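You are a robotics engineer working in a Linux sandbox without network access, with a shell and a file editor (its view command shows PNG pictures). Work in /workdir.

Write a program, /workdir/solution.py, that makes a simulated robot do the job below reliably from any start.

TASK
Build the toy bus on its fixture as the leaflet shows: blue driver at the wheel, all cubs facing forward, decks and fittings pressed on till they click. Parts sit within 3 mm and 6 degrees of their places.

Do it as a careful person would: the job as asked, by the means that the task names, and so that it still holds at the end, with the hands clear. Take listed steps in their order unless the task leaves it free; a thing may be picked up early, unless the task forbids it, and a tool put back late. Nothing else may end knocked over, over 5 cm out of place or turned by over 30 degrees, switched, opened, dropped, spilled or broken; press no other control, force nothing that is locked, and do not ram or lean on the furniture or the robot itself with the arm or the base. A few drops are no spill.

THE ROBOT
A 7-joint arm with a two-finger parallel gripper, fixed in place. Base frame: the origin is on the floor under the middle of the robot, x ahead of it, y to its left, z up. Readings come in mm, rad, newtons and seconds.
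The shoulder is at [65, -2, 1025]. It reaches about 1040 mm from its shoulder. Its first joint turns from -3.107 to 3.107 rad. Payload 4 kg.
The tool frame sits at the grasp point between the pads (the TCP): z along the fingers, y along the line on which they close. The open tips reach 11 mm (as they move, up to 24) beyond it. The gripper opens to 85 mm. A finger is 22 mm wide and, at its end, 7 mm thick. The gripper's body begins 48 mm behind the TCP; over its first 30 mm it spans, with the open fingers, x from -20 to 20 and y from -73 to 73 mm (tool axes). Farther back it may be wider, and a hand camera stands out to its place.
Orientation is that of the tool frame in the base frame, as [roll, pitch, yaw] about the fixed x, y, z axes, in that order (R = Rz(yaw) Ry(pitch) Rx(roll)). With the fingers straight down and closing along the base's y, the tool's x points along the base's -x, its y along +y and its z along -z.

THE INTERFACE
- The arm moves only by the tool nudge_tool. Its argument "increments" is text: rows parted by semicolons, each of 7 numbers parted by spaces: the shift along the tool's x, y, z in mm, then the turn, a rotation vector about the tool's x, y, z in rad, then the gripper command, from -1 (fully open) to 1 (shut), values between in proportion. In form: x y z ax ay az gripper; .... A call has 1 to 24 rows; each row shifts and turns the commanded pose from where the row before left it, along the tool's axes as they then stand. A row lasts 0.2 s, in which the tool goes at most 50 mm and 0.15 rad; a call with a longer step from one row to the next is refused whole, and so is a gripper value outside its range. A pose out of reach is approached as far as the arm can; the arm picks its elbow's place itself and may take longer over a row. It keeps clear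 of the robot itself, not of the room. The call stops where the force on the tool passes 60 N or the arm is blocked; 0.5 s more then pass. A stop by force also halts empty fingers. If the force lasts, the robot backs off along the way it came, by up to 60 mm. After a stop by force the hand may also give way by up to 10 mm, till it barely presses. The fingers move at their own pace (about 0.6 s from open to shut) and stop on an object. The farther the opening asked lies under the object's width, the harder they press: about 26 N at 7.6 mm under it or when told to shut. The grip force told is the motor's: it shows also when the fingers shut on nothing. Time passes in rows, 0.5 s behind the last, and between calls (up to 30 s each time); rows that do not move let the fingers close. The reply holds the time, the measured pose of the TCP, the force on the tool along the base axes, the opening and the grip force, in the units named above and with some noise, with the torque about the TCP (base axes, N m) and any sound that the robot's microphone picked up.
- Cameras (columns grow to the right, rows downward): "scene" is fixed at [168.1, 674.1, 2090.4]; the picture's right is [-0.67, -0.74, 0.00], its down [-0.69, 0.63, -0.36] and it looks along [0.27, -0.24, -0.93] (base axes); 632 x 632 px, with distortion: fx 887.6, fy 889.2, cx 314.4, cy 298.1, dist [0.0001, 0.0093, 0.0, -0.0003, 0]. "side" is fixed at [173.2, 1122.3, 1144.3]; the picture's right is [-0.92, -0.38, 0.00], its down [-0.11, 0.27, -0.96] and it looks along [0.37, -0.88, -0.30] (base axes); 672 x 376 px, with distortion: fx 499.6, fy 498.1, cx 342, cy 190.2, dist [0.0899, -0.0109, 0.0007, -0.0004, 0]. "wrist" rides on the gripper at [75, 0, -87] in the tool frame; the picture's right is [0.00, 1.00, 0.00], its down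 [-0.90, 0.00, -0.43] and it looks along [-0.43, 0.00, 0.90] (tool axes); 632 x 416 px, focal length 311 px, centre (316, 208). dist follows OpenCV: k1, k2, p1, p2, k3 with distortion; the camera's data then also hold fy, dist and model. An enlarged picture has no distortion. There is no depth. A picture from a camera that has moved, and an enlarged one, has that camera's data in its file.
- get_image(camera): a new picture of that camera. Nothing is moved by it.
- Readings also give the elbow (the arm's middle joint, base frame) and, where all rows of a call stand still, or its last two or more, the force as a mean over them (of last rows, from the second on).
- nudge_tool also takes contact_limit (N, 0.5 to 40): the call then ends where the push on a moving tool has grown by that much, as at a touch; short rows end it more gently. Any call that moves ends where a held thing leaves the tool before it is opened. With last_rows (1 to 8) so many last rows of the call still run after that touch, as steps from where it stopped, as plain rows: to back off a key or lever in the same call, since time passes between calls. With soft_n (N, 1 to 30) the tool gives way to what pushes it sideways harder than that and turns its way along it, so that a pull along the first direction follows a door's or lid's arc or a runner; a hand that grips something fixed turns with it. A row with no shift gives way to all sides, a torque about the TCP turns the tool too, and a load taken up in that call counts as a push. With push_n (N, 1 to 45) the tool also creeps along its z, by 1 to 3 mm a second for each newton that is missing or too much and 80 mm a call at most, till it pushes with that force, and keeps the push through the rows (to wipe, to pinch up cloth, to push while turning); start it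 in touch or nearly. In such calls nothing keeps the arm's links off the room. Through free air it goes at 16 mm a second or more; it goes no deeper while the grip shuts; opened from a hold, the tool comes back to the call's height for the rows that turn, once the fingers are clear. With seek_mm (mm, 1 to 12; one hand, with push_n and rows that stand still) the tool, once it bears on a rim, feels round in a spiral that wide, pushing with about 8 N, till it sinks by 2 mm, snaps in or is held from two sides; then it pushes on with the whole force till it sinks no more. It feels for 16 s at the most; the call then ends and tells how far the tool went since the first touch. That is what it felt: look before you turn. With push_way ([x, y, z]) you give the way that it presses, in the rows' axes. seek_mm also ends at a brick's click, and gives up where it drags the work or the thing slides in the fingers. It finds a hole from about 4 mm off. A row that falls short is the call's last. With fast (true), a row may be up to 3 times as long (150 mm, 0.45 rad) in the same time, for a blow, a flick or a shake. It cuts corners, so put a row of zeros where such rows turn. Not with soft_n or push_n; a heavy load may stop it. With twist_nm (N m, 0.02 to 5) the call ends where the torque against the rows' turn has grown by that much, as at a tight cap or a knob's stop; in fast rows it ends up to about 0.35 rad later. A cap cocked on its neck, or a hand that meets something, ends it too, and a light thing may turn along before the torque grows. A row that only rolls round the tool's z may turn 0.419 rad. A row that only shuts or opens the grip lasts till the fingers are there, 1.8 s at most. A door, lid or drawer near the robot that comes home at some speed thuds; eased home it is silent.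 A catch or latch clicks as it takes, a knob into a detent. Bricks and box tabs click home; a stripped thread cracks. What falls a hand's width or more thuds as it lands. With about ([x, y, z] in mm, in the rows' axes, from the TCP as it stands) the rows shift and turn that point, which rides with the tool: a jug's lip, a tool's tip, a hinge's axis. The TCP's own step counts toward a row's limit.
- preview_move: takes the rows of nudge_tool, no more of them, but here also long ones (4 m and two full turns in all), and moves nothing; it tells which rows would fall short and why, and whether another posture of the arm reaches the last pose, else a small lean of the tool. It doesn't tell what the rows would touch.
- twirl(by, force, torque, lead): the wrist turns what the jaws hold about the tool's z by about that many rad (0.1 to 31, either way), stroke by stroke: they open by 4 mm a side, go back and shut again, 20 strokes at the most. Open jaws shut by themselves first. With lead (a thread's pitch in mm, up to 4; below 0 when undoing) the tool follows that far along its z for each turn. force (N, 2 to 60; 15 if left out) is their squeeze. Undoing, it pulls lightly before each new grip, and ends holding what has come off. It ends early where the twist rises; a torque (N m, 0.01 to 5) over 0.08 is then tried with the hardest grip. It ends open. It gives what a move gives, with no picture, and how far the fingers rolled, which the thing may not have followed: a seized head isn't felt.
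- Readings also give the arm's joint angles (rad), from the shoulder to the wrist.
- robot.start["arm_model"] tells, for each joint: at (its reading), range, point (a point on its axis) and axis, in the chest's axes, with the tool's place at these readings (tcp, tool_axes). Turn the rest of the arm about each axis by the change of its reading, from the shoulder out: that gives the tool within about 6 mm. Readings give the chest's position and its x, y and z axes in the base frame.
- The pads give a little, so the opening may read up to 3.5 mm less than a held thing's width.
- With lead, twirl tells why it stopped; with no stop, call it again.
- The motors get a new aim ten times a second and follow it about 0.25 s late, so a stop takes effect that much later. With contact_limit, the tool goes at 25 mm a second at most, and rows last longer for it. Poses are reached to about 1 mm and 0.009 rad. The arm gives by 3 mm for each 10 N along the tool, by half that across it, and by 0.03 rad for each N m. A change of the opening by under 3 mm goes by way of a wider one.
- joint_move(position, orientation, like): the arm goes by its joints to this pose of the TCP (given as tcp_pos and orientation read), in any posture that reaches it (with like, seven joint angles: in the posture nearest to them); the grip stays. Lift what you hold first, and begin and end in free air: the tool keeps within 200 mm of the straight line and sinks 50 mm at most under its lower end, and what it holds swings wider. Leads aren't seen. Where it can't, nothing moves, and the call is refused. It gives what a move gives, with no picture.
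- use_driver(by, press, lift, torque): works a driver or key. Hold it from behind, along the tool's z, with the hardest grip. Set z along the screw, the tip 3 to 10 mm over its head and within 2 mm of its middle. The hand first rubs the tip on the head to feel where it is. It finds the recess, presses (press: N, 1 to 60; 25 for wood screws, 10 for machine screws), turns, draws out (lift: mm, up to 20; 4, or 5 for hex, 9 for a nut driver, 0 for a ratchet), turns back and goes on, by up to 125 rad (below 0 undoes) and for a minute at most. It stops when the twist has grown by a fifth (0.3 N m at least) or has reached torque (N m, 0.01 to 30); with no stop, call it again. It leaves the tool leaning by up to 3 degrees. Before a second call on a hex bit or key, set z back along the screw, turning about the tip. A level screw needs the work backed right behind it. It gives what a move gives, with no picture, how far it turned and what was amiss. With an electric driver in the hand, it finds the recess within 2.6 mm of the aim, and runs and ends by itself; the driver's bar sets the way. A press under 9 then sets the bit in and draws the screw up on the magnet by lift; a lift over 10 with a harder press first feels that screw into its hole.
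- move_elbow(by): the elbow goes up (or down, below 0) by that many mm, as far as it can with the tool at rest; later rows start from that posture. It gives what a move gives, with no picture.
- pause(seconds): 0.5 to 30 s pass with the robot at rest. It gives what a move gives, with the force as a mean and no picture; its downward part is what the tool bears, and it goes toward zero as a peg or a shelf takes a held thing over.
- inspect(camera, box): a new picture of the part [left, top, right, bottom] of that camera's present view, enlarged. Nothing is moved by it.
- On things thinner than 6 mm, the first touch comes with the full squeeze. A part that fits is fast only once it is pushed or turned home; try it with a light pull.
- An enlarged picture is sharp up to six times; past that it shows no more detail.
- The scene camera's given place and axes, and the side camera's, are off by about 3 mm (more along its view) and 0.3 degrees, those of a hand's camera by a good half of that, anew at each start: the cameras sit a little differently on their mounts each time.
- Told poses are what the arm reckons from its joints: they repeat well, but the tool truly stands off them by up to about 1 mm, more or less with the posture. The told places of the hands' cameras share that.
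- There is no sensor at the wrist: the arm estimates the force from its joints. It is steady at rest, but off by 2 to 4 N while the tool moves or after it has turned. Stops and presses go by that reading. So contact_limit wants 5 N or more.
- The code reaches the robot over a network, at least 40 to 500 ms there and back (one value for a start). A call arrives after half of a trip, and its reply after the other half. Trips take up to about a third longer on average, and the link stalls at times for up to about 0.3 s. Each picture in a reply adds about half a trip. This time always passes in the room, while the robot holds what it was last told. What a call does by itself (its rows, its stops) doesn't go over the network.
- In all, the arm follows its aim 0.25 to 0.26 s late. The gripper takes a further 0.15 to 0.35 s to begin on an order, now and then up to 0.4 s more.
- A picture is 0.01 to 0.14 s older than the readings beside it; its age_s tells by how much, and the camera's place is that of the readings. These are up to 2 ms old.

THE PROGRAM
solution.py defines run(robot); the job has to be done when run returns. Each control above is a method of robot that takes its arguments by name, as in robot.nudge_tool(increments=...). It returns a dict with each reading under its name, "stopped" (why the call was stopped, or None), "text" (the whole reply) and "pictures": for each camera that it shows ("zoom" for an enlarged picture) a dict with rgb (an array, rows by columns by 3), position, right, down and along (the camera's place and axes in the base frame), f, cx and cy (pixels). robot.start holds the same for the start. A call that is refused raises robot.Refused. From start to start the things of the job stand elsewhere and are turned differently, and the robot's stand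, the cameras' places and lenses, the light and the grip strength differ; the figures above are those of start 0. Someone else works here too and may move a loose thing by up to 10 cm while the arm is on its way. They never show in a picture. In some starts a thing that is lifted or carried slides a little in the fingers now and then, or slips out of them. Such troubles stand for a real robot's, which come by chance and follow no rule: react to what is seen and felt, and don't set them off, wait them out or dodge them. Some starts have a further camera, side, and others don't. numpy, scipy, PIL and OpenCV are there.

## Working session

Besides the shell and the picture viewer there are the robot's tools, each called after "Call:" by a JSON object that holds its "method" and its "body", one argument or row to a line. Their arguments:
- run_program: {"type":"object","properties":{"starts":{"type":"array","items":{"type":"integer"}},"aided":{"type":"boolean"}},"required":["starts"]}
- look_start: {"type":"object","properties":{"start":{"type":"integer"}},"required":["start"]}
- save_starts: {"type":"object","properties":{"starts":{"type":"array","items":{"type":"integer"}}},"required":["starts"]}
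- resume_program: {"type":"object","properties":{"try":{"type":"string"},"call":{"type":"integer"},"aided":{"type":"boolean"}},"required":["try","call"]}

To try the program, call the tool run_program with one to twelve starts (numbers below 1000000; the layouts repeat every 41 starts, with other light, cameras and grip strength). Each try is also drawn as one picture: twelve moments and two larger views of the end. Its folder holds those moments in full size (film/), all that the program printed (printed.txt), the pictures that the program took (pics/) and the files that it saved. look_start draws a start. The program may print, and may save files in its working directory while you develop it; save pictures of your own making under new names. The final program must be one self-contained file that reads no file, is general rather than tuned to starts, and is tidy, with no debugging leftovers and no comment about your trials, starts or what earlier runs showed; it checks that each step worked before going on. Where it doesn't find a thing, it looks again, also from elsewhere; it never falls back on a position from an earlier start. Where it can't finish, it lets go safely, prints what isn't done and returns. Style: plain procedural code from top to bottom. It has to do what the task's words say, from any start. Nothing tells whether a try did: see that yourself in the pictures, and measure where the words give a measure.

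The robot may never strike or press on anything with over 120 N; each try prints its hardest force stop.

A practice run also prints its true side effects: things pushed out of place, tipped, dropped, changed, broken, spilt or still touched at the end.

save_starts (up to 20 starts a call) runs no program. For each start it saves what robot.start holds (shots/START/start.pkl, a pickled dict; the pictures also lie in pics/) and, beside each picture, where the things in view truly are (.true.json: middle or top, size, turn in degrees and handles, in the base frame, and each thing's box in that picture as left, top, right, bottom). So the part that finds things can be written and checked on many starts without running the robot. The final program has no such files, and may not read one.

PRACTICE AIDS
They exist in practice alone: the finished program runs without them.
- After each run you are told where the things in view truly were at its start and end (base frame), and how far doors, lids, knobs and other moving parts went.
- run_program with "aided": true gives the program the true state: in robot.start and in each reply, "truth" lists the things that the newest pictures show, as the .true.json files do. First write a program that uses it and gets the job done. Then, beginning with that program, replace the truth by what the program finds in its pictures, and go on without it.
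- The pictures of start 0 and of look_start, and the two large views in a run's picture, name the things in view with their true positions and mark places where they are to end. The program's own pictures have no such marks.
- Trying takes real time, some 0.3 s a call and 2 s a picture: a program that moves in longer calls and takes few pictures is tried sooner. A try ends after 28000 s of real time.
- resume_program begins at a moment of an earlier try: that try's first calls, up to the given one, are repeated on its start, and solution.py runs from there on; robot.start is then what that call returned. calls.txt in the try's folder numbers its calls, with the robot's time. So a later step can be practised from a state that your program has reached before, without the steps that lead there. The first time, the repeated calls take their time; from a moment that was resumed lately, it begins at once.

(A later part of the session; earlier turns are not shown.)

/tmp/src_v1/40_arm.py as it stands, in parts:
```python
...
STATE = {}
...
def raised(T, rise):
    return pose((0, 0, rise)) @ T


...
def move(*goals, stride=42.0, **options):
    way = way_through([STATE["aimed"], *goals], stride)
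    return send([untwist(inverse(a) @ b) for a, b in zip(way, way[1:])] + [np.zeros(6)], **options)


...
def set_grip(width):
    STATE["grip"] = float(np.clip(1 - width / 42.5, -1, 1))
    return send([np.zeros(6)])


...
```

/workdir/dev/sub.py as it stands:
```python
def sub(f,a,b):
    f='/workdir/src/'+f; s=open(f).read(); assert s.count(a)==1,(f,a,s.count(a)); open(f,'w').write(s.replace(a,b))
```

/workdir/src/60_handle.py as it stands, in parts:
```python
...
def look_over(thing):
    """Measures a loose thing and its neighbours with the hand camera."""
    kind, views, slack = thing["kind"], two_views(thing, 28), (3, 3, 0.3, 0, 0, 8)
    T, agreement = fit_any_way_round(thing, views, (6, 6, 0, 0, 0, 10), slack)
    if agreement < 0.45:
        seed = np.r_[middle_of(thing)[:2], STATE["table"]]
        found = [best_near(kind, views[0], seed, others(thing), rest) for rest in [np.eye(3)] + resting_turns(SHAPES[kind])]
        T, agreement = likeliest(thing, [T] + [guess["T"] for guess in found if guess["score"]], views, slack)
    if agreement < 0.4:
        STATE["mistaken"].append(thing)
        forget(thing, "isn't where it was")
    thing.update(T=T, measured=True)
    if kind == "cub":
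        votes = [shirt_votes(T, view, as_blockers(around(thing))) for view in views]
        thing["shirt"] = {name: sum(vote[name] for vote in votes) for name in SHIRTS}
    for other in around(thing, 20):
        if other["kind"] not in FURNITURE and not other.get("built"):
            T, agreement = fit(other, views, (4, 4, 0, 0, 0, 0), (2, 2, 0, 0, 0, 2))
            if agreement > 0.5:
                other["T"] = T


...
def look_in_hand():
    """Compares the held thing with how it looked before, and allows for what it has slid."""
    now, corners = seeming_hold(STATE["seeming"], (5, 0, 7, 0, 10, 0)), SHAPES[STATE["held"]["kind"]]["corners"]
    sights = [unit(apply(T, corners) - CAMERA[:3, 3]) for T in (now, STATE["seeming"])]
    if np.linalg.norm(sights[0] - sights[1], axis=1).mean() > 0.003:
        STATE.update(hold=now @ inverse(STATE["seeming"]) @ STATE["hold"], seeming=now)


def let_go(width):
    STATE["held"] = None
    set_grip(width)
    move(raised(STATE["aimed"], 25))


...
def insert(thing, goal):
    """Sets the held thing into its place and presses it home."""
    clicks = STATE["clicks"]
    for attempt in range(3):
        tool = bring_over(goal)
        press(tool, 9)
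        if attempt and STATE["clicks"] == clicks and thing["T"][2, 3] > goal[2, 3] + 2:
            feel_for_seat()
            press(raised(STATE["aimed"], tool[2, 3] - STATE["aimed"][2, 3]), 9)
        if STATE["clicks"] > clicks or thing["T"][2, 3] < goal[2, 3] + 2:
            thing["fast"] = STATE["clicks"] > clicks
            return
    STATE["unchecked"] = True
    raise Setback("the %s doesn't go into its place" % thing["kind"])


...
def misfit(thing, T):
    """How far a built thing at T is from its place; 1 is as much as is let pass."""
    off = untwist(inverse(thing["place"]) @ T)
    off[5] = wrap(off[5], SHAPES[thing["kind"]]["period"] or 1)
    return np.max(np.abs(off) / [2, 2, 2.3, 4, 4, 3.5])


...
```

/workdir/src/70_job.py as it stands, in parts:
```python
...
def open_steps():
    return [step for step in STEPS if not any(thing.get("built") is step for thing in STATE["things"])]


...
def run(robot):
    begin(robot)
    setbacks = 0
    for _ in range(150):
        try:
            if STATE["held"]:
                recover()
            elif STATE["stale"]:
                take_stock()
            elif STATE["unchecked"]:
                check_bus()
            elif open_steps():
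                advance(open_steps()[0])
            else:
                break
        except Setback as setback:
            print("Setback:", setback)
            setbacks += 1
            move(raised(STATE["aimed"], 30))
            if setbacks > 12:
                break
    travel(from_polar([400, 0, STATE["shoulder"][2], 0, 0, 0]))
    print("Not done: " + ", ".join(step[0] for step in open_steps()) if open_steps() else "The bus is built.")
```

View /workdir/dev/m1.png

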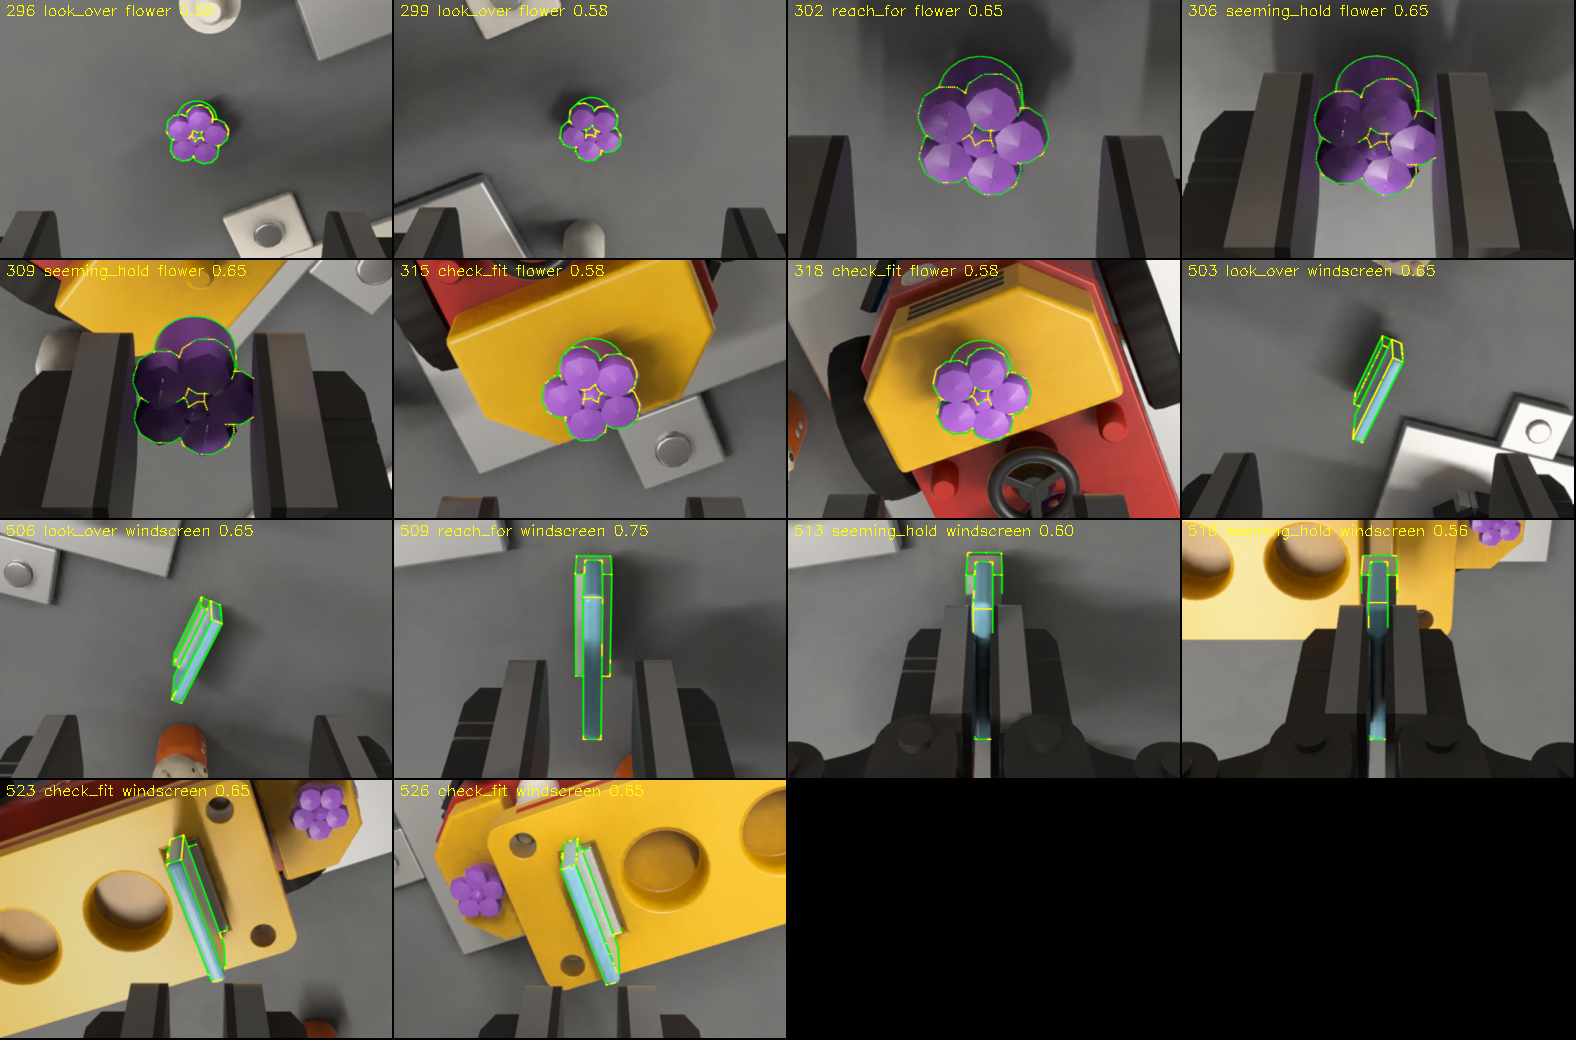

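```bash
cd /workdir; python3 - <<'E'
exec(open('/workdir/dev/sub.py').read())
sub('60_handle.py','''    thing["fast"] = STATE["clicks"] > clicks
    let_go(50)''','''    thing["fast"] = STATE["clicks"] > clicks
    move(raised(STATE["aimed"], 30))
    set_grip(60)''')
sub('60_handle.py','(3, 3, 0.3, 0, 0, 8)','(3, 3, 0.1, 0, 0, 8)')
sub('60_handle.py','.mean() > 0.003','.mean() > 0.005')
sub('60_handle.py','> goal[2, 3] + 2:','> goal[2, 3] + 2.6:')
sub('60_handle.py','< goal[2, 3] + 2:','< goal[2, 3] + 2.6:')
sub('60_handle.py','[2, 2, 2.3, 4, 4, 3.5]','[2, 2, 2.8, 4.5, 4.5, 3.5]')
sub('70_job.py','    setbacks = 0\n','    setbacks = []\n')
sub('70_job.py','            setbacks += 1\n','            setbacks.append((len(open_steps()), str(setback)))\n')
sub('70_job.py','if setbacks > 12:','if setbacks.count(setbacks[-1]) > 3:')
E
dev/mk.sh dev/dbg.py
```

```text
(no output)
```

Call:
{"method": "run_program", "body": {
  "starts": [0,1,2,3,5,6,7,8,9,10,11,12]
}}

```text
start 0: the program ran to its end; ended at 1287 s after 684 calls; force stops 0; side effects: none; picture: runs/013_start0/film.png
truly, at the start (base frame, mm): bus chassis middle [405.0, 492.0, 750.0], turned 6.0 degrees; ballast weight middle [682.0, 319.0, 746.0], turned -64.0 degrees; wheel set middle [465.0, 36.0, 763.0], turned -90.0 degrees; wheel set middle [465.0, -26.0, 763.0], turned -90.0 degrees; windscreen middle [452.0, 191.0, 755.0], turned 34.0 degrees; blue driver cub middle [620.0, 297.0, 761.0], turned -51.0 degrees; green passenger cub middle [612.0, 226.0, 761.0], turned -91.0 degrees; green passenger cub middle [573.0, 118.0, 761.0], turned -173.0 degrees; orange passenger cub middle [701.0, 116.0, 761.0], turned -74.0 degrees; orange passenger cub middle [721.0, 42.0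, 761.0], turned 133.0 degrees; orange passenger cub middle [654.0, 42.0, 761.0], turned 61.0 degrees; lower deck middle [570.0, 526.0, 759.0], turned -91.0 degrees; steering wheel middle [574.0, 360.0, 748.0], turned -70.0 degrees; deck pillar middle [484.0, 322.0, 765.0], turned 44.0 degrees; deck pillar middle [689.0, 238.0, 765.0], turned -13.0 degrees; deck pillar middle [702.0, 196.0, 765.0], turned 116.0 degrees
truly, at the end (base frame, mm): bus chassis middle [550.0, 240.0, 766.0], turned -90.0 degrees; ballast weight middle [550.0, 240.0, 770.0], turned -90.0 degrees; wheel set middle [549.0, 292.0, 771.0], turned -90.0 degrees; wheel set middle [551.0, 188.0, 771.0], turned 90.0 degrees; windscreen middle [551.0, 209.0, 859.0], turned -90.0 degrees; blue driver cub middle [551.0, 222.0, 803.0], turned 0.0 degrees; green passenger cub middle [551.0, 292.0, 803.0], turned -2.0 degrees; green passenger cub middle [551.0, 257.0, 803.0], turned 2.0 degrees; orange passenger cub middle [550.0, 295.0, 861.0], turned 0.0 degrees; orange passenger cub middle [551.0, 229.0, 861.0], turned 0.0 degrees; orange passenger cub middle [551.0, 261.0, 861.0], turned 1.0 degrees; lower deck middle [551.0, 240.0, 783.0], turned -90.0 degrees; steering wheel middle [551.0, 199.0, 802.0], turned 29.0 degrees; deck pillar middle [532.0, 316.0, 819.0], turned 100.0 degrees; deck pillar middle [570.0, 316.0, 819.0], turned 9.0 degrees; deck pillar middle [532.0, 196.0, 819.0], turned 59.0 degrees
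he tool changed by as much as was asked; the commanded pose now lies on the row's line, as far along as the tool got tcp [551.4 294.8 882. ] w 25.2
  pressed 9: off [ 0.36  0.02 -1.18] F [-1.6  0.5  2.2]
  fit[624] check_fit cub a=0.68 d= [-0.04  0.64  0.15  0.21 -0.33  0.  ]
STEP 18 ('cub', 'orange', 'upper deck', (-6, 0, 4)) call 624 t=1159 cpu 108
  fit[629] look_over cub a=0.69 d= [-0.93 -0.36  0.16 -0.   -0.    0.93]
  fit[629] look_over cub a=0.60 d= [-0.81 -0.26  0.    0.   -0.    0.77]
  pick cub [654.68  42.02 741.09] yaw -29.0 lean 0 tilt 0 w 25.2 37.2 room 5.7 to [551.38 262.13 841.23] {'blue': 0.0, 'green': 0.0, 'orange': 1.64}
  fit[632] reach_for cub a=0.73 d= [-0.13  0.1   0.   -0.   -0.    0.1 ]
  fit[636] seeming_hold cub a=0.44 d= [ 0.02  0.12  0.13 -0.   -0.33 -0.  ]
  held w=25.2 f=25.9
  fit[639] seeming_hold cub a=0.45 d= [ 0.1   0.02 -0.09 -0.    0.16 -0.  ]
    [641] stopped in row 17: the force on the tool changed by as much as was asked; the commanded pose now lies on the row's line, as far along as the tool got tcp [552.  261.8 882.8] w 25.2
  pressed 9: off [ 0.62 -0.34  0.16] F [-0.1 -0.8  2.3]
  fit[648] check_fit cub a=0.68 d= [-0.04  0.2   0.34  0.17 -0.48  0.68]
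STEP 19 ('cub', 'orange', 'upper deck', (27, 0, 4)) call 648 t=1206 cpu 116
  fit[653] look_over cub a=0.66 d= [-0.14 -0.17 -0.04 -0.   -0.   -0.98]
  pick cub [721.59  42.16 740.89] yaw 43.2 lean 0 tilt 0 w 25.2 37.2 room 5.7 to [551.72 229.13 841.23] {'blue': 0.0, 'green': 0.0, 'orange': 1.65}
  fit[657] reach_for cub a=0.74 d= [-0.05 -0.15  0.    0.   -0.    0.01]
  fit[661] seeming_hold cub a=0.69 d= [-0.59  0.04  0.48 -0.    0.07 -0.  ]
  held w=25.2 f=25.5
  fit[664] seeming_hold cub a=0.67 d= [ 0.08  0.01 -0.16 -0.   -0.12 -0.  ]
    [666] stopped in row 17: the force on the tool changed by as much as was asked; the commanded pose now lies on the row's line, as far along as the tool got tcp [552.2 228.5 883.6] w 25.2
  pressed 9: off [ 0.48 -0.53  0.36] F [0.7 0.5 1.1]
  fit[673] check_fit cub a=0.66 d= [ 0.51  0.7   0.19  0.09 -0.32 -0.28]
  fit[678] check_fit upper deck a=0.71 d= [ 0.45  0.71 -0.24  0.15  0.26 -0.21]
  fit[683] check_bus cub a=0.61 d= [-0.11 -0.38 -0.22 -0.07 -0.13 -0.71]
  fit[683] check_bus cub a=0.62 d= [-0.05 -0.12  0.47  0.41  0.23  0.92]
  fit[683] check_bus cub a=0.64 d= [-0.47 -0.03  0.27 -0.18  0.93  0.06]
  fit[683] check_bus windscreen a=0.77 d= [ 0.84  0.66 -0.99 -1.02 -1.56  0.28]
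The bus is built.
END call 684 pics 200 t=1287

start 1: the program ran to its end; ended at 1219 s after 625 calls; force stops 0; side effects: none; picture: runs/013_start1/film.png
truly, at the start (base frame, mm): bus chassis middle [334.0, 550.0, 750.0], turned 27.0 degrees; ballast weight middle [327.0, 144.0, 746.0], turned -53.0 degrees; wheel set middle [415.0, 36.0, 763.0], turned -90.0 degrees; wheel set middle [415.0, -26.0, 763.0], turned -90.0 degrees; windscreen middle [547.0, 592.0, 755.0], turned -57.0 degrees; blue driver cub middle [580.0, 329.0, 761.0], turned -105.0 degrees; green passenger cub middle [613.0, 246.0, 761.0], turned -13.0 degrees; green passenger cub middle [641.0, 148.0, 761.0], turned -35.0 degrees; orange passenger cub middle [580.0, 168.0, 761.0], turned -166.0 degrees; orange passenger cub middle [541.0, 46.0, 761.0], turned 163.0 degrees; orange passenger cub middle [595.0, -25.0, 761.0], turned 180.0 degrees; lower deck middle [468.0, 458.0, 759.0], turned -93.0 degrees; steering wheel middle [327.0, 328.0, 748.0], turned -62.0 degrees; deck pillar middle [358.0, 199.0, 765.0], turned -114.0 degrees; deck pillar middle [632.0, -110.0, 765.0], turned 166.0 degrees; deck pillar middle [489.0, -67.0, 765.0], turned 24.0 degrees
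truly, at the end (base frame, mm): bus chassis middle [500.0, 240.0, 766.0], turned -90.0 degrees; ballast weight middle [500.0, 241.0, 770.0], turned -89.0 degrees; wheel set middle [499.0, 292.0, 771.0], turned -90.0 degrees; wheel set middle [501.0, 189.0, 771.0], turned 90.0 degrees; windscreen middle [501.0, 210.0, 859.0], turned -89.0 degrees; blue driver cub middle [501.0, 222.0, 803.0], turned -1.0 degrees; green passenger cub middle [501.0, 292.0, 803.0], turned 1.0 degrees; green passenger cub middle [501.0, 256.0, 803.0], turned -3.0 degrees; orange passenger cub middle [620.0, 248.0, 750.0], turned 160.0 degrees; orange passenger cub middle [541.0, 46.0, 761.0], turned 163.0 degrees; orange passenger cub middle [595.0, -25.0, 761.0], turned 180.0 degrees; lower deck middle [501.0, 240.0, 783.0], turned -90.0 degrees; steering wheel middle [501.0, 199.0, 802.0], turned -90.0 degrees; deck pillar middle [519.0, 316.0, 819.0], turned -111.0 degrees; deck pillar middle [520.0, 196.0, 819.0], turned -161.0 degrees; deck pillar middle [482.0, 196.0, 819.0], turned -3.0 degrees
Setback: the windscreen doesn't go into its place
    [512] stopped in row 5: the force on the tool changed by as much as was asked; the commanded pose now lies on the row's line, as far along as the tool got tcp [391.8 167.9 782.3] w 4.0
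  pressed 6: off [-0.35 -0.02 16.19] F [ 1.9 -0.9 -0.4]
  fit[519] check_fit upper deck a=0.65 d= [ 0.49 -0.06  0.03  0.07  0.43  0.24]
  fit[529] look_over windscreen a=0.55 d= [0.08 1.43 0.13 0.   0.   0.6 ]
  pick windscreen [394.59 173.38 741.02] yaw 150.6 lean 0 tilt 0 w 3.7 15.7 room 5.8 to [501.79 209.87 844.69] 
  fit[533] reach_for windscreen a=0.69 d= [-0.2  -0.64  0.   -0.   -0.   -0.37]
  fit[537] seeming_hold windscreen a=0.58 d= [-0.31  0.09  0.41  0.   -1.26  0.  ]
  held w=4.0 f=35.5
  fit[540] seeming_hold windscreen a=0.56 d= [ 1.85  0.01 -3.95  0.    1.65  0.  ]
    [542] stopped in row 17: the force on the tool changed by as much as was asked; the commanded pose now lies on the row's line, as far along as the tool got tcp [502.3 209.9 883.6] w 4.0
  pressed 9: off [ 0.26  0.02 -0.37] F [ 0.5 -0.8  1.3]
  fit[549] check_fit windscreen a=0.63 d= [ 0.34  0.31 -0.29  0.05 -0.19 -0.22]
STEP 17 ('cub', 'orange', 'upper deck', (-39, 0, 4)) call 549 t=1062 cpu 116
  fit[554] look_over cub a=0.36 d= [-0.37  0.12  0.09 -0.    0.   -2.35]
  fit[554] REST cub a=0.40 d= [-1.73  0.58  0.91 28.   82.58  7.38]
Setback: the cub isn't where it was
STOCK call 566 lacking {} gone [] new ['cub [615, 228, 751] 0.66 LEAN 87']
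  fit[571] look_over cub a=0.33 d= [-1.33 -0.01 -0.   -0.    0.    1.88]
  fit[571] REST cub a=0.34 d= [-1.16 -0.11  0.84 30.92 81.47  4.1 ]
Setback: the cub isn't where it was
STOCK call 583 lacking {} gone [] new ['cub [615, 228, 751] 0.66 LEAN 87']
  fit[588] look_over cub a=0.40 d= [-0.63 -0.21 -0.02 -0.    0.   -1.38]
  fit[588] REST cub a=0.38 d= [  -1.05   -0.04    0.17  -55.75 -158.09   -3.82]
Setback: the cub isn't where it was
STOCK call 600 lacking {} gone [] new ['cub [615, 228, 751] 0.66 LEAN 87']
  fit[605] look_over cub a=0.38 d= [-0.35 -0.21 -0.02 -0.    0.   -1.98]
  fit[605] REST cub a=0.41 d= [  -0.89   -0.31    0.16  -55.61 -158.13   -3.81]
Setback: the cub offers no grip
STOCK call 618 lacking {} gone [] new ['cub [615, 228, 751] 0.66 LEAN 87']
  fit[623] look_over cub a=0.34 d= [-1.    0.21  0.07 -0.    0.    2.13]
  fit[623] REST cub a=0.34 d= [  -1.42   -0.16    0.12  -56.   -158.     -3.86]
Setback: the cub isn't where it was
Not done: cub, cub, cub
END call 625 pics 221 t=1219

start 2: the program ran to its end; ended at 500 s after 273 calls; force stops 0; side effects: none; picture: runs/013_start2/film.png
truly, at the start (base frame, mm): bus chassis middle [464.0, 397.0, 750.0], turned -91.0 degrees; ballast weight middle [382.0, 355.0, 746.0], turned -22.0 degrees; wheel set middle [465.0, -64.0, 763.0], turned -90.0 degrees; wheel set middle [465.0, -126.0, 763.0], turned -90.0 degrees; windscreen middle [592.0, 267.0, 755.0], turned -32.0 degrees; blue driver cub middle [701.0, 222.0, 761.0], turned -44.0 degrees; green passenger cub middle [673.0, 161.0, 761.0], turned -142.0 degrees; green passenger cub middle [646.0, 69.0, 761.0], turned 156.0 degrees; orange passenger cub middle [730.0, 57.0, 761.0], turned 72.0 degrees; orange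 passenger cub middle [670.0, -117.0, 761.0], turned -67.0 degrees; orange passenger cub middle [706.0, -39.0, 761.0], turned 6.0 degrees; lower deck middle [538.0, 412.0, 759.0], turned -91.0 degrees; steering wheel middle [411.0, 168.0, 748.0], turned -50.0 degrees; deck pillar middle [501.0, -258.0, 765.0], turned -168.0 degrees; deck pillar middle [665.0, -63.0, 765.0], turned 66.0 degrees; deck pillar middle [475.0, 86.0, 765.0], turned 73.0 degrees
truly, at the end (base frame, mm): bus chassis middle [550.0, 140.0, 766.0], turned -90.0 degrees; ballast weight middle [550.0, 140.0, 770.0], turned -90.0 degrees; wheel set middle [550.0, 192.0, 771.0], turned 90.0 degrees; wheel set middle [550.0, 88.0, 771.0], turned 90.0 degrees; windscreen middle [592.0, 267.0, 755.0], turned -32.0 degrees; blue driver cub middle [701.0, 222.0, 761.0], turned -44.0 degrees; green passenger cub middle [673.0, 161.0, 761.0], turned -142.0 degrees; green passenger cub middle [646.0, 69.0, 761.0], turned 156.0 degrees; orange passenger cub middle [730.0, 57.0, 761.0], turned 72.0 degrees; orange passenger cub middle [670.0, -117.0, 761.0], turned -67.0 degrees; orange passenger cub middle [706.0, -39.0, 761.0], turned 6.0 degrees; lower deck middle [550.0, 140.0, 783.0], turned -90.0 degrees; steering wheel middle [556.0, 106.0, 802.0], turned 176.0 degrees; deck pillar middle [501.0, -258.0, 765.0], turned -168.0 degrees; deck pillar middle [665.0, -63.0, 765.0], turned 66.0 degrees; deck pillar middle [475.0, 86.0, 765.0], turned 73.0 degrees
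 0.7  1. ]
  fit[163] check_fit lower deck a=0.48 d= [-0.03 -0.2  -0.63 -0.17 -0.57  0.37]
STEP 5 ('steering wheel', None, 'lower deck', (41, 0, 30)) call 163 t=263 cpu 24
  fit[168] look_over steering wheel a=0.59 d= [ 0.8  -1.17  0.25 -0.    0.   -7.46]
  fit[168] look_over bonnet a=0.51 d= [ 0.   -0.64  0.   -0.   -0.    0.17]
  pick steering wheel [411.28 167.93 740.63] yaw 71.2 lean 0 tilt 0 w 19 31 room 6.0 to [550.43  99.27 794.38] 
  fit[171] reach_for steering wheel a=0.76 d= [-0.45 -0.34 -0.    0.   -0.    0.07]
  fit[175] seeming_hold steering wheel a=0.56 d= [-0.4  -0.1   0.22  0.   -1.4  -0.  ]
  held w=19.2 f=24.7
  fit[178] seeming_hold steering wheel a=0.37 d= [-4.64 -0.1   4.63  0.    7.62  0.  ]
  SLID [-8.14 -0.1   4.89  0.    7.62  0.  ]
    [182] stopped in row 17: the force on the tool changed by as much as was asked; the commanded pose now lies on the row's line, as far along as the tool got tcp [560.7  99.6 832. ] w 18.8
  pressed 9: off [1.67 0.32 0.16] F [ 0.8 -0.2  0.4]
  fit[189] check_fit steering wheel a=0.14 d= [-1.24 -0.31 -0.8  -0.23 -0.37  7.08]
Setback: the steering wheel isn't in its place
STOCK call 202 lacking {} gone [] new ['steering wheel [617, 249, 746] 0.36 LEAN 76']
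  fit[207] look_over steering wheel a=0.17 d= [-2.29 -0.9  -0.    0.   -0.   -6.35]
  fit[207] REST steering wheel a=0.15 d= [   0.76  -15.05    0.   -161.69   -6.8    37.84]
Setback: the steering wheel isn't where it was
STOCK call 231 lacking {} gone [] new ['steering wheel [686, 150, 746] 0.33 LEAN 76']
  fit[236] look_over steering wheel a=0.14 d= [ 0.5   1.22  0.    0.    0.   94.16]
  fit[236] REST steering wheel a=0.14 d= [ 0.44  1.34  0.01  0.   -0.   94.8 ]
Setback: the steering wheel isn't where it was
STOCK call 248 lacking {} gone [] new ['steering wheel [490, 183, 746] 0.32 LEAN 76']
  fit[254] look_over steering wheel a=0.13 d= [-1.2  -0.34  0.    0.   -0.    5.4 ]
  fit[254] REST steering wheel a=0.16 d= [  0.88  -0.66   0.   140.47  85.68 -40.69]
Setback: the steering wheel isn't where it was
STOCK call 266 lacking {} gone [] new ['steering wheel [724, -55, 746] 0.34 LEAN 76']
  fit[271] look_over steering wheel a=0.16 d= [ 2.26  0.29  0.   -0.   -0.   -0.78]
  fit[271] REST steering wheel a=0.17 d= [ 0.56 -1.52 -0.   -0.   -0.   -4.2 ]
Setback: the steering wheel isn't where it was
Not done: steering wheel, cub, cub, cub, bonnet, flower, pillar, pillar, pillar, pillar, upper deck, windscreen, cub, cub, cub
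END call 273 pics 119 t=500

start 3: the program ran to its end; ended at 1084 s after 578 calls; force stops 0; side effects: none; picture: runs/013_start3/film.png
truly, at the start (base frame, mm): bus chassis middle [379.0, 356.0, 750.0], turned -99.0 degrees; ballast weight middle [425.0, 129.0, 746.0], turned -54.0 degrees; wheel set middle [465.0, -14.0, 763.0], turned -90.0 degrees; wheel set middle [465.0, -76.0, 763.0], turned -90.0 degrees; windscreen middle [520.0, 338.0, 755.0], turned -20.0 degrees; blue driver cub middle [677.0, 177.0, 761.0], turned -30.0 degrees; green passenger cub middle [630.0, 156.0, 761.0], turned -178.0 degrees; green passenger cub middle [680.0, 128.0, 761.0], turned -80.0 degrees; orange passenger cub middle [629.0, 70.0, 761.0], turned 92.0 degrees; orange passenger cub middle [675.0, -49.0, 761.0], turned -10.0 degrees; orange passenger cub middle [558.0, -27.0, 761.0], turned -180.0 degrees; lower deck middle [522.0, 475.0, 759.0], turned -78.0 degrees; steering wheel middle [491.0, 172.0, 748.0], turned -93.0 degrees; deck pillar middle [627.0, 280.0, 765.0], turned -75.0 degrees; deck pillar middle [605.0, -101.0, 765.0], turned 152.0 degrees; deck pillar middle [477.0, 71.0, 765.0], turned 108.0 degrees
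truly, at the end (base frame, mm): bus chassis middle [551.0, 190.0, 766.0], turned -90.0 degrees; ballast weight middle [551.0, 190.0, 770.0], turned -89.0 degrees; wheel set middle [551.0, 242.0, 771.0], turned 90.0 degrees; wheel set middle [551.0, 139.0, 771.0], turned 90.0 degrees; windscreen middle [551.0, 159.0, 859.0], turned -90.0 degrees; blue driver cub middle [551.0, 172.0, 803.0], turned 1.0 degrees; green passenger cub middle [551.0, 242.0, 803.0], turned 0.0 degrees; green passenger cub middle [551.0, 207.0, 803.0], turned 1.0 degrees; orange passenger cub middle [551.0, 244.0, 861.0], turned 0.0 degrees; orange passenger cub middle [551.0, 179.0, 861.0], turned 0.0 degrees; orange passenger cub middle [551.0, 212.0, 861.0], turned 0.0 degrees; lower deck middle [551.0, 190.0, 783.0], turned -90.0 degrees; steering wheel middle [551.0, 149.0, 802.0], turned -89.0 degrees; deck pillar middle [531.0, 266.0, 819.0], turned -140.0 degrees; deck pillar middle [532.0, 146.0, 819.0], turned 125.0 degrees; deck pillar middle [569.0, 266.0, 819.0], turned 139.0 degrees
 0.04  0.36 -0.   -0.01 -0.  ]
    [508] stopped in row 17: the force on the tool changed by as much as was asked; the commanded pose now lies on the row's line, as far along as the tool got tcp [551.4 246.  882.7] w 25.3
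  pressed 9: off [ 0.46 -0.28 -0.11] F [-2.   2.9  2.3]
  fit[515] check_fit cub a=0.62 d= [ 0.71 -0.52  0.66  0.34 -0.44 -0.2 ]
STEP 18 ('cub', 'orange', 'upper deck', (-6, 0, 4)) call 515 t=949 cpu 96
  fit[520] look_over cub a=0.65 d= [ 0.02  0.23  0.18 -0.   -0.    0.03]
  pick cub [558.3  -27.42 740.67] yaw 91.1 lean 0 tilt 0 w 25.2 37.2 room 5.7 to [551.1  212.47 840.78] {'blue': 0.0, 'green': 0.0, 'orange': 1.63}
  fit[523] reach_for cub a=0.72 d= [ 0.19  0.24  0.   -0.   -0.    0.  ]
  fit[527] seeming_hold cub a=0.60 d= [-0.47  0.16  1.04 -0.    0.59  0.  ]
  held w=25.3 f=29.7
  fit[531] seeming_hold cub a=0.58 d= [-0.17 -0.03  0.29 -0.   -0.05 -0.  ]
    [535] stopped in row 16: the force on the tool changed by as much as was asked; the commanded pose now lies on the row's line, as far along as the tool got tcp [550.7 212.  882.8] w 25.3
  pressed 9: off [-0.41  0.2   0.08] F [0.6 2.2 2.7]
  fit[542] check_fit cub a=0.65 d= [ 0.42  0.06  0.81  0.21 -0.18  0.21]
STEP 19 ('cub', 'orange', 'upper deck', (27, 0, 4)) call 542 t=1005 cpu 105
  fit[547] look_over cub a=0.62 d= [ 0.61  0.35  0.19 -0.   -0.   -0.14]
  pick cub [675.3  -48.27 740.67] yaw -100.1 lean 0 tilt 0 w 25.2 37.2 room 5.7 to [551.27 179.47 840.78] {'blue': 0.0, 'green': 0.0, 'orange': 1.63}
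  fit[550] reach_for cub a=0.74 d= [ 0.08 -0.19  0.    0.   -0.    0.01]
  fit[554] seeming_hold cub a=0.68 d= [ 0.09  0.02  1.06 -0.    0.71  0.  ]
  held w=25.3 f=30.1
  fit[557] seeming_hold cub a=0.67 d= [-0.12 -0.06  0.21 -0.    0.    0.  ]
    [560] stopped in row 17: the force on the tool changed by as much as was asked; the commanded pose now lies on the row's line, as far along as the tool got tcp [550.8 179.5 883. ] w 25.3
  pressed 9: off [-0.47 -0.18 -0.11] F [ 2.1 -0.1  1.5]
  fit[567] check_fit cub a=0.68 d= [-0.01  0.33  0.75  0.15  0.03 -0.12]
  fit[572] check_fit upper deck a=0.84 d= [-0.06 -0.24  0.33  0.27  0.    0.  ]
  fit[577] check_bus cub a=0.59 d= [ 0.12  0.19  0.87  1.04 -0.01 -0.35]
  fit[577] check_bus cub a=0.62 d= [-0.79 -0.11  1.19 -0.01  0.53 -0.15]
  fit[577] check_bus cub a=0.61 d= [-0.13 -0.03  1.66  0.37 -0.1   0.62]
  fit[577] check_bus windscreen a=0.78 d= [ 0.43 -0.16  0.1  -1.25 -1.2   0.35]
The bus is built.
END call 578 pics 172 t=1084

start 5: the program ran to its end; ended at 1212 s after 683 calls; force stops 0; side effects: none; picture: runs/013_start5/film.png
truly, at the start (base frame, mm): bus chassis middle [516.0, 529.0, 750.0], turned 96.0 degrees; ballast weight middle [440.0, 165.0, 746.0], turned 39.0 degrees; wheel set middle [565.0, 36.0, 763.0], turned -90.0 degrees; wheel set middle [565.0, -26.0, 763.0], turned -90.0 degrees; windscreen middle [832.0, 263.0, 755.0], turned -100.0 degrees; blue driver cub middle [725.0, 305.0, 761.0], turned -157.0 degrees; green passenger cub middle [831.0, 214.0, 761.0], turned -103.0 degrees; green passenger cub middle [749.0, 214.0, 761.0], turned 93.0 degrees; orange passenger cub middle [759.0, 171.0, 761.0], turned -14.0 degrees; orange passenger cub middle [706.0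, -4.0, 761.0], turned -83.0 degrees; orange passenger cub middle [726.0, 112.0, 761.0], turned 94.0 degrees; lower deck middle [646.0, 509.0, 759.0], turned -92.0 degrees; steering wheel middle [608.0, 367.0, 748.0], turned 135.0 degrees; deck pillar middle [642.0, 7.0, 765.0], turned 129.0 degrees; deck pillar middle [770.0, 71.0, 765.0], turned -16.0 degrees; deck pillar middle [473.0, -34.0, 765.0], turned 131.0 degrees
truly, at the end (base frame, mm): bus chassis middle [650.0, 240.0, 766.0], turned -90.0 degrees; ballast weight middle [651.0, 240.0, 770.0], turned 90.0 degrees; wheel set middle [651.0, 292.0, 771.0], turned -91.0 degrees; wheel set middle [651.0, 189.0, 771.0], turned 90.0 degrees; windscreen middle [650.0, 210.0, 859.0], turned 90.0 degrees; blue driver cub middle [651.0, 222.0, 803.0], turned 2.0 degrees; green passenger cub middle [651.0, 257.0, 803.0], turned 1.0 degrees; green passenger cub middle [650.0, 292.0, 803.0], turned 1.0 degrees; orange passenger cub middle [650.0, 295.0, 861.0], turned 0.0 degrees; orange passenger cub middle [651.0, 229.0, 861.0], turned 1.0 degrees; orange passenger cub middle [650.0, 262.0, 861.0], turned 0.0 degrees; lower deck middle [650.0, 241.0, 783.0], turned -90.0 degrees; steering wheel middle [651.0, 200.0, 802.0], turned 151.0 degrees; deck pillar middle [669.0, 317.0, 819.0], turned 156.0 degrees; deck pillar middle [631.0, 317.0, 819.0], turned -42.0 degrees; deck pillar middle [632.0, 197.0, 819.0], turned 133.0 degrees
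=0.64 d= [-0.3   0.11  0.52 -0.    0.33 -0.  ]
    [616] stopped in row 17: the force on the tool changed by as much as was asked; the commanded pose now lies on the row's line, as far along as the tool got tcp [649.6 296.  882. ] w 25.2
  pressed 9: off [0.23 0.33 0.53] F [-0.7 -0.4  1.7]
  fit[623] check_fit cub a=0.64 d= [ 0.29  0.17  0.04  0.42 -0.12  0.12]
STEP 18 ('cub', 'orange', 'upper deck', (-6, 0, 4)) call 623 t=1090 cpu 89
  fit[628] look_over cub a=0.63 d= [ 0.12  0.12  0.12 -0.   -0.    0.15]
  pick cub [724.6  112.76 740.23] yaw 3.6 lean 0 tilt 0 w 25.2 37.2 room 5.7 to [649.56 263.09 840.41] {'blue': 0.0, 'green': 0.0, 'orange': 1.69}
  fit[631] reach_for cub a=0.73 d= [-0.2   0.12  0.   -0.   -0.    0.04]
  fit[635] seeming_hold cub a=0.57 d= [ 0.32  0.21  0.22 -0.    0.18 -0.  ]
  held w=25.2 f=32.0
  fit[638] seeming_hold cub a=0.57 d= [-0.12  0.05  0.23 -0.    0.07 -0.  ]
    [641] stopped in row 19: the force on the tool changed by as much as was asked; the commanded pose now lies on the row's line, as far along as the tool got tcp [650.  263.  882.6] w 25.2
  pressed 9: off [0.44 0.2  0.02] F [ 0.2 -0.2  1.2]
  fit[648] check_fit cub a=0.66 d= [-0.47  0.31  0.62  0.28 -0.08  0.06]
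STEP 19 ('cub', 'orange', 'upper deck', (27, 0, 4)) call 648 t=1138 cpu 98
  fit[653] look_over cub a=0.67 d= [-0.51 -0.49  0.12  0.   -0.   -0.62]
  pick cub [706.37  -3.36 740.23] yaw -173.4 lean 0 tilt 0 w 25.2 37.2 room 5.7 to [649.76 230.09 840.41] {'blue': 0.0, 'green': 0.0, 'orange': 1.56}
  fit[656] reach_for cub a=0.73 d= [-0.12 -0.15  0.    0.   -0.    0.04]
  fit[660] seeming_hold cub a=0.46 d= [ 0.02  0.13  0.38 -0.    0.28 -0.  ]
  held w=25.2 f=31.7
  fit[663] seeming_hold cub a=0.47 d= [-0.07  0.05  0.15 -0.   -0.21  0.  ]
    [665] stopped in row 18: the force on the tool changed by as much as was asked; the commanded pose now lies on the row's line, as far along as the tool got tcp [649.5 229.9 882.5] w 25.2
  pressed 9: off [-0.26  0.07  0.22] F [-0.4  1.2  1.8]
  fit[672] check_fit cub a=0.66 d= [0.68 0.59 0.22 0.35 0.11 0.66]
  fit[677] check_fit upper deck a=0.77 d= [0.31 0.2  0.39 0.52 0.32 0.13]
  fit[682] check_bus cub a=0.64 d= [ 0.07 -0.01  0.22  1.    0.31  0.38]
  fit[682] check_bus cub a=0.61 d= [ 0.46 -0.14  0.3   0.41 -0.38  0.96]
  fit[682] check_bus cub a=0.62 d= [-0.51  0.02  0.34  0.31 -0.63  0.34]
  fit[682] check_bus windscreen a=0.65 d= [ 0.54  1.38 -0.64  0.43 -0.14 -0.38]
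The bus is built.
END call 683 pics 195 t=1212

start 6: the program ran to its end; ended at 860 s after 458 calls; force stops 0; side effects: none; picture: runs/013_start6/film.png
truly, at the start (base frame, mm): bus chassis middle [441.0, 459.0, 750.0], turned 5.0 degrees; ballast weight middle [684.0, 396.0, 746.0], turned 77.0 degrees; wheel set middle [515.0, 36.0, 763.0], turned -90.0 degrees; wheel set middle [515.0, -26.0, 763.0], turned -90.0 degrees; windscreen middle [780.0, 310.0, 755.0], turned 156.0 degrees; blue driver cub middle [705.0, 332.0, 761.0], turned 77.0 degrees; green passenger cub middle [681.0, 171.0, 761.0], turned -75.0 degrees; green passenger cub middle [748.0, 157.0, 761.0], turned -62.0 degrees; orange passenger cub middle [707.0, 46.0, 761.0], turned 22.0 degrees; orange passenger cub middle [675.0, -1.0, 761.0], turned -176.0 degrees; orange passenger cub middle [768.0, 1.0, 761.0], turned -66.0 degrees; lower deck middle [584.0, 513.0, 759.0], turned -91.0 degrees; steering wheel middle [452.0, 281.0, 748.0], turned -165.0 degrees; deck pillar middle [716.0, -17.0, 765.0], turned -57.0 degrees; deck pillar middle [678.0, 126.0, 765.0], turned -82.0 degrees; deck pillar middle [710.0, 287.0, 765.0], turned 90.0 degrees
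truly, at the end (base frame, mm): bus chassis middle [600.0, 240.0, 766.0], turned -90.0 degrees; ballast weight middle [601.0, 240.0, 770.0], turned 90.0 degrees; wheel set middle [599.0, 291.0, 771.0], turned -90.0 degrees; wheel set middle [600.0, 188.0, 771.0], turned 90.0 degrees; windscreen middle [780.0, 310.0, 755.0], turned 156.0 degrees; blue driver cub middle [601.0, 221.0, 803.0], turned -2.0 degrees; green passenger cub middle [600.0, 292.0, 803.0], turned -1.0 degrees; green passenger cub middle [600.0, 257.0, 803.0], turned 1.0 degrees; orange passenger cub middle [707.0, 46.0, 761.0], turned 22.0 degrees; orange passenger cub middle [675.0, -1.0, 761.0], turned -176.0 degrees; orange passenger cub middle [768.0, 1.0, 761.0], turned -66.0 degrees; lower deck middle [600.0, 240.0, 783.0], turned -90.0 degrees; steering wheel middle [600.0, 199.0, 802.0], turned 149.0 degrees; deck pillar middle [581.0, 196.0, 819.0], turned -88.0 degrees; deck pillar middle [619.0, 316.0, 819.0], turned -54.0 degrees; deck pillar middle [581.0, 316.0, 819.0], turned 153.0 degrees
t[425] check_bus cub a=0.66 d= [-0.49 -0.23  1.84  0.14  0.23  2.74]
STEP 15 ('upper deck', None, 'lower deck', (-16, 0, 72)) call 425 t=802 cpu 74
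  fit[430] look_over upper deck a=0.79 d= [-0.68 -0.68  0.18  0.   -0.    0.12]
  pick upper deck [755.05 565.01 740.31] yaw 10.1 lean 0 tilt 48 w 52 64 room 5.9 to [508.59 428.96 740.53] 
  fit[433] reach_for upper deck a=0.77 d= [-0.2  -0.19  0.    0.   -0.   -0.08]
  fit[437] seeming_hold upper deck a=0.79 d= [-0.82  0.1   1.11 -0.    0.85  0.  ]
  held w=52.0 f=34.7
  fit[440] seeming_hold upper deck a=0.81 d= [-0.13 -0.04  0.34 -0.   -0.01  0.  ]
    [444] stopped in row 17: the force on the tool changed by as much as was asked; the commanded pose now lies on the row's line, as far along as the tool got tcp [501.5 415.5 764.6] w 52.0
  pressed 6: off [ 0.73  0.07 -0.12] F [1.8 0.2 0.7]
    [449] out of reach, approached as far as the arm can: row 11 (row 11: joint 7 at its end (1 is at the shoulder); short by 0.0 mm and 0.105 rad) tcp [508.  429.4 846. ] w 64.4
Setback: the arm didn't get there: None
    [451] out of reach, approached as far as the arm can: row 1 (row 1: joint 7 at its end (1 is at the shoulder); short by 7.0 mm and 0.0 rad) tcp [506.9 430.1 869.6] w 64.4
    [452] out of reach, approached as far as the arm can: row 1 (row 1: joint 7 at its end (1 is at the shoulder); short by 12.0 mm and 0.122 rad) tcp [506.6 430.1 869.6] w 64.4
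Setback: the arm didn't get there: None
    [453] out of reach, approached as far as the arm can: row 1 (row 1: joint 7 at its end (1 is at the shoulder); short by 19.0 mm and 0.0 rad) tcp [505.6 430.8 880.4] w 64.4
    [454] out of reach, approached as far as the arm can: row 1 (row 1: joint 7 at its end (1 is at the shoulder); short by 17.0 mm and 0.122 rad) tcp [505.5 430.9 880.1] w 64.4
Setback: the arm didn't get there: None
    [455] out of reach, approached as far as the arm can: row 1 (row 1: joint 7 at its end (1 is at the shoulder); short by 20.0 mm and 0.0 rad) tcp [504.3 430.8 890.2] w 64.4
    [456] out of reach, approached as far as the arm can: row 1 (row 1: joint 7 at its end (1 is at the shoulder); short by 21.0 mm and 0.122 rad) tcp [503.4 430.8 888.8] w 64.4
Setback: the arm didn't get there: None
    [457] out of reach, approached as far as the arm can: row 1 (row 1: joint 7 at its end (1 is at the shoulder); short by 20.0 mm and 0.0 rad) tcp [501.9 431.9 898.2] w 64.4
Not done: upper deck, windscreen, cub, cub, cub
END call 458 pics 134 t=860

start 7: the program ran to its end; ended at 1049 s after 592 calls; force stops 0; side effects: none; picture: runs/013_start7/film.png
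truly, at the start (base frame, mm): bus chassis middle [363.0, 346.0, 750.0], turned 88.0 degrees; ballast weight middle [358.0, 115.0, 746.0], turned -156.0 degrees; wheel set middle [365.0, -64.0, 763.0], turned -90.0 degrees; wheel set middle [365.0, -126.0, 763.0], turned -90.0 degrees; windscreen middle [549.0, 226.0, 755.0], turned -57.0 degrees; blue driver cub middle [466.0, 297.0, 761.0], turned 96.0 degrees; green passenger cub middle [526.0, 167.0, 761.0], turned -174.0 degrees; green passenger cub middle [521.0, 35.0, 761.0], turned -57.0 degrees; orange passenger cub middle [576.0, 87.0, 761.0], turned -74.0 degrees; orange passenger cub middle [443.0, -53.0, 761.0], turned 69.0 degrees; orange passenger cub middle [589.0, -99.0, 761.0], turned 16.0 degrees; lower deck middle [453.0, 430.0, 759.0], turned -98.0 degrees; steering wheel middle [339.0, 207.0, 748.0], turned 141.0 degrees; deck pillar middle [569.0, 140.0, 765.0], turned -41.0 degrees; deck pillar middle [232.0, 23.0, 765.0], turned -130.0 degrees; deck pillar middle [324.0, -199.0, 765.0], turned -71.0 degrees
truly, at the end (base frame, mm): bus chassis middle [450.0, 140.0, 766.0], turned -90.0 degrees; ballast weight middle [450.0, 140.0, 770.0], turned -89.0 degrees; wheel set middle [449.0, 192.0, 771.0], turned 91.0 degrees; wheel set middle [451.0, 89.0, 771.0], turned 91.0 degrees; windscreen middle [450.0, 109.0, 859.0], turned -89.0 degrees; blue driver cub middle [451.0, 122.0, 803.0], turned 0.0 degrees; green passenger cub middle [449.0, 192.0, 803.0], turned 1.0 degrees; green passenger cub middle [451.0, 156.0, 803.0], turned 1.0 degrees; orange passenger cub middle [449.0, 195.0, 861.0], turned -1.0 degrees; orange passenger cub middle [450.0, 162.0, 861.0], turned -1.0 degrees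; orange passenger cub middle [450.0, 129.0, 861.0], turned -1.0 degrees; lower deck middle [450.0, 140.0, 783.0], turned -90.0 degrees; steering wheel middle [451.0, 99.0, 802.0], turned 150.0 degrees; deck pillar middle [431.0, 216.0, 819.0], turned 47.0 degrees; deck pillar middle [469.0, 216.0, 819.0], turned -104.0 degrees; deck pillar middle [470.0, 96.0, 819.0], turned -44.0 degrees
opped in row 16: the force on the tool changed by as much as was asked; the commanded pose now lies on the row's line, as far along as the tool got tcp [450.8 194.9 883.3] w 25.2
  pressed 9: off [ 0.35  0.11 -0.05] F [-1.3  1.1  1.2]
  fit[528] check_fit cub a=0.66 d= [-1.02  0.08  0.2   0.43  0.04 -1.37]
STEP 18 ('cub', 'orange', 'upper deck', (-6, 0, 4)) call 528 t=915 cpu 85
  fit[533] look_over cub a=0.65 d= [-0.13 -0.5   0.12 -0.   -0.   -1.16]
  pick cub [442.36 -53.67 740.87] yaw -21.8 lean 0 tilt 0 w 25.2 37.2 room 5.7 to [450.71 161.9  841.05] {'blue': 0.0, 'green': 0.0, 'orange': 1.66}
  fit[536] reach_for cub a=0.68 d= [-0.23  0.05  0.   -0.   -0.    0.05]
  fit[540] seeming_hold cub a=0.69 d= [-0.06  0.03  0.67 -0.    0.24 -0.  ]
  held w=25.2 f=28.0
  fit[543] seeming_hold cub a=0.38 d= [ 0.21  0.19 -2.06 -0.   -1.25 -0.  ]
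  SLID [ 0.67  0.19 -2.02 -0.   -1.25 -0.  ]
    [547] stopped in row 16: the force on the tool changed by as much as was asked; the commanded pose now lies on the row's line, as far along as the tool got tcp [451.8 162.1 881.8] w 25.2
  pressed 9: off [ 0.89 -0.    1.33] F [ 0.1 -0.1  1.2]
  fit[554] check_fit cub a=0.66 d= [-0.87 -0.16  0.4   0.21 -0.09 -0.89]
STEP 19 ('cub', 'orange', 'upper deck', (27, 0, 4)) call 554 t=965 cpu 94
  fit[559] look_over cub a=0.66 d= [ 0.43 -2.16  0.12  0.    0.   -0.27]
  pick cub [589.28 -99.13 740.87] yaw -72.9 lean 0 tilt 12 w 25.2 37.2 room 4.8 to [450.98 128.9  841.05] {'blue': 0.0, 'green': 0.0, 'orange': 1.6}
  fit[563] reach_for cub a=0.70 d= [ 0.16 -0.38  0.    0.    0.   -0.06]
  fit[567] seeming_hold cub a=0.62 d= [ 0.76 -0.16  0.33  0.   -0.11 -0.  ]
  held w=25.2 f=28.0
  fit[570] seeming_hold cub a=0.63 d= [-0.1   0.    0.3   0.    0.21 -0.  ]
    [574] stopped in row 16: the force on the tool changed by as much as was asked; the commanded pose now lies on the row's line, as far along as the tool got tcp [451.1 132.1 882.7] w 25.2
  pressed 9: off [0.14 0.1  0.02] F [ 0.5 -1.6  0.7]
  fit[581] check_fit cub a=0.66 d= [-0.28  0.39  0.91  0.09 -0.15 -1.06]
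  fit[586] check_fit upper deck a=0.85 d= [-0.27 -0.11  0.44  0.11  0.46  0.29]
  fit[591] check_bus cub a=0.64 d= [ 0.38 -0.01  1.03 -0.04 -0.63 -0.49]
  fit[591] check_bus cub a=0.64 d= [ 0.27  0.34  0.58  1.81 -0.21 -0.01]
  fit[591] check_bus cub a=0.65 d= [ 0.39 -0.36  0.63 -0.99 -0.58  0.12]
  fit[591] check_bus windscreen a=0.80 d= [-0.34 -0.68 -0.16 -1.62  0.22  0.34]
The bus is built.
END call 592 pics 181 t=1049

start 8: the program ran to its end; ended at 626 s after 352 calls; force stops 0; side effects: none; picture: runs/013_start8/film.png
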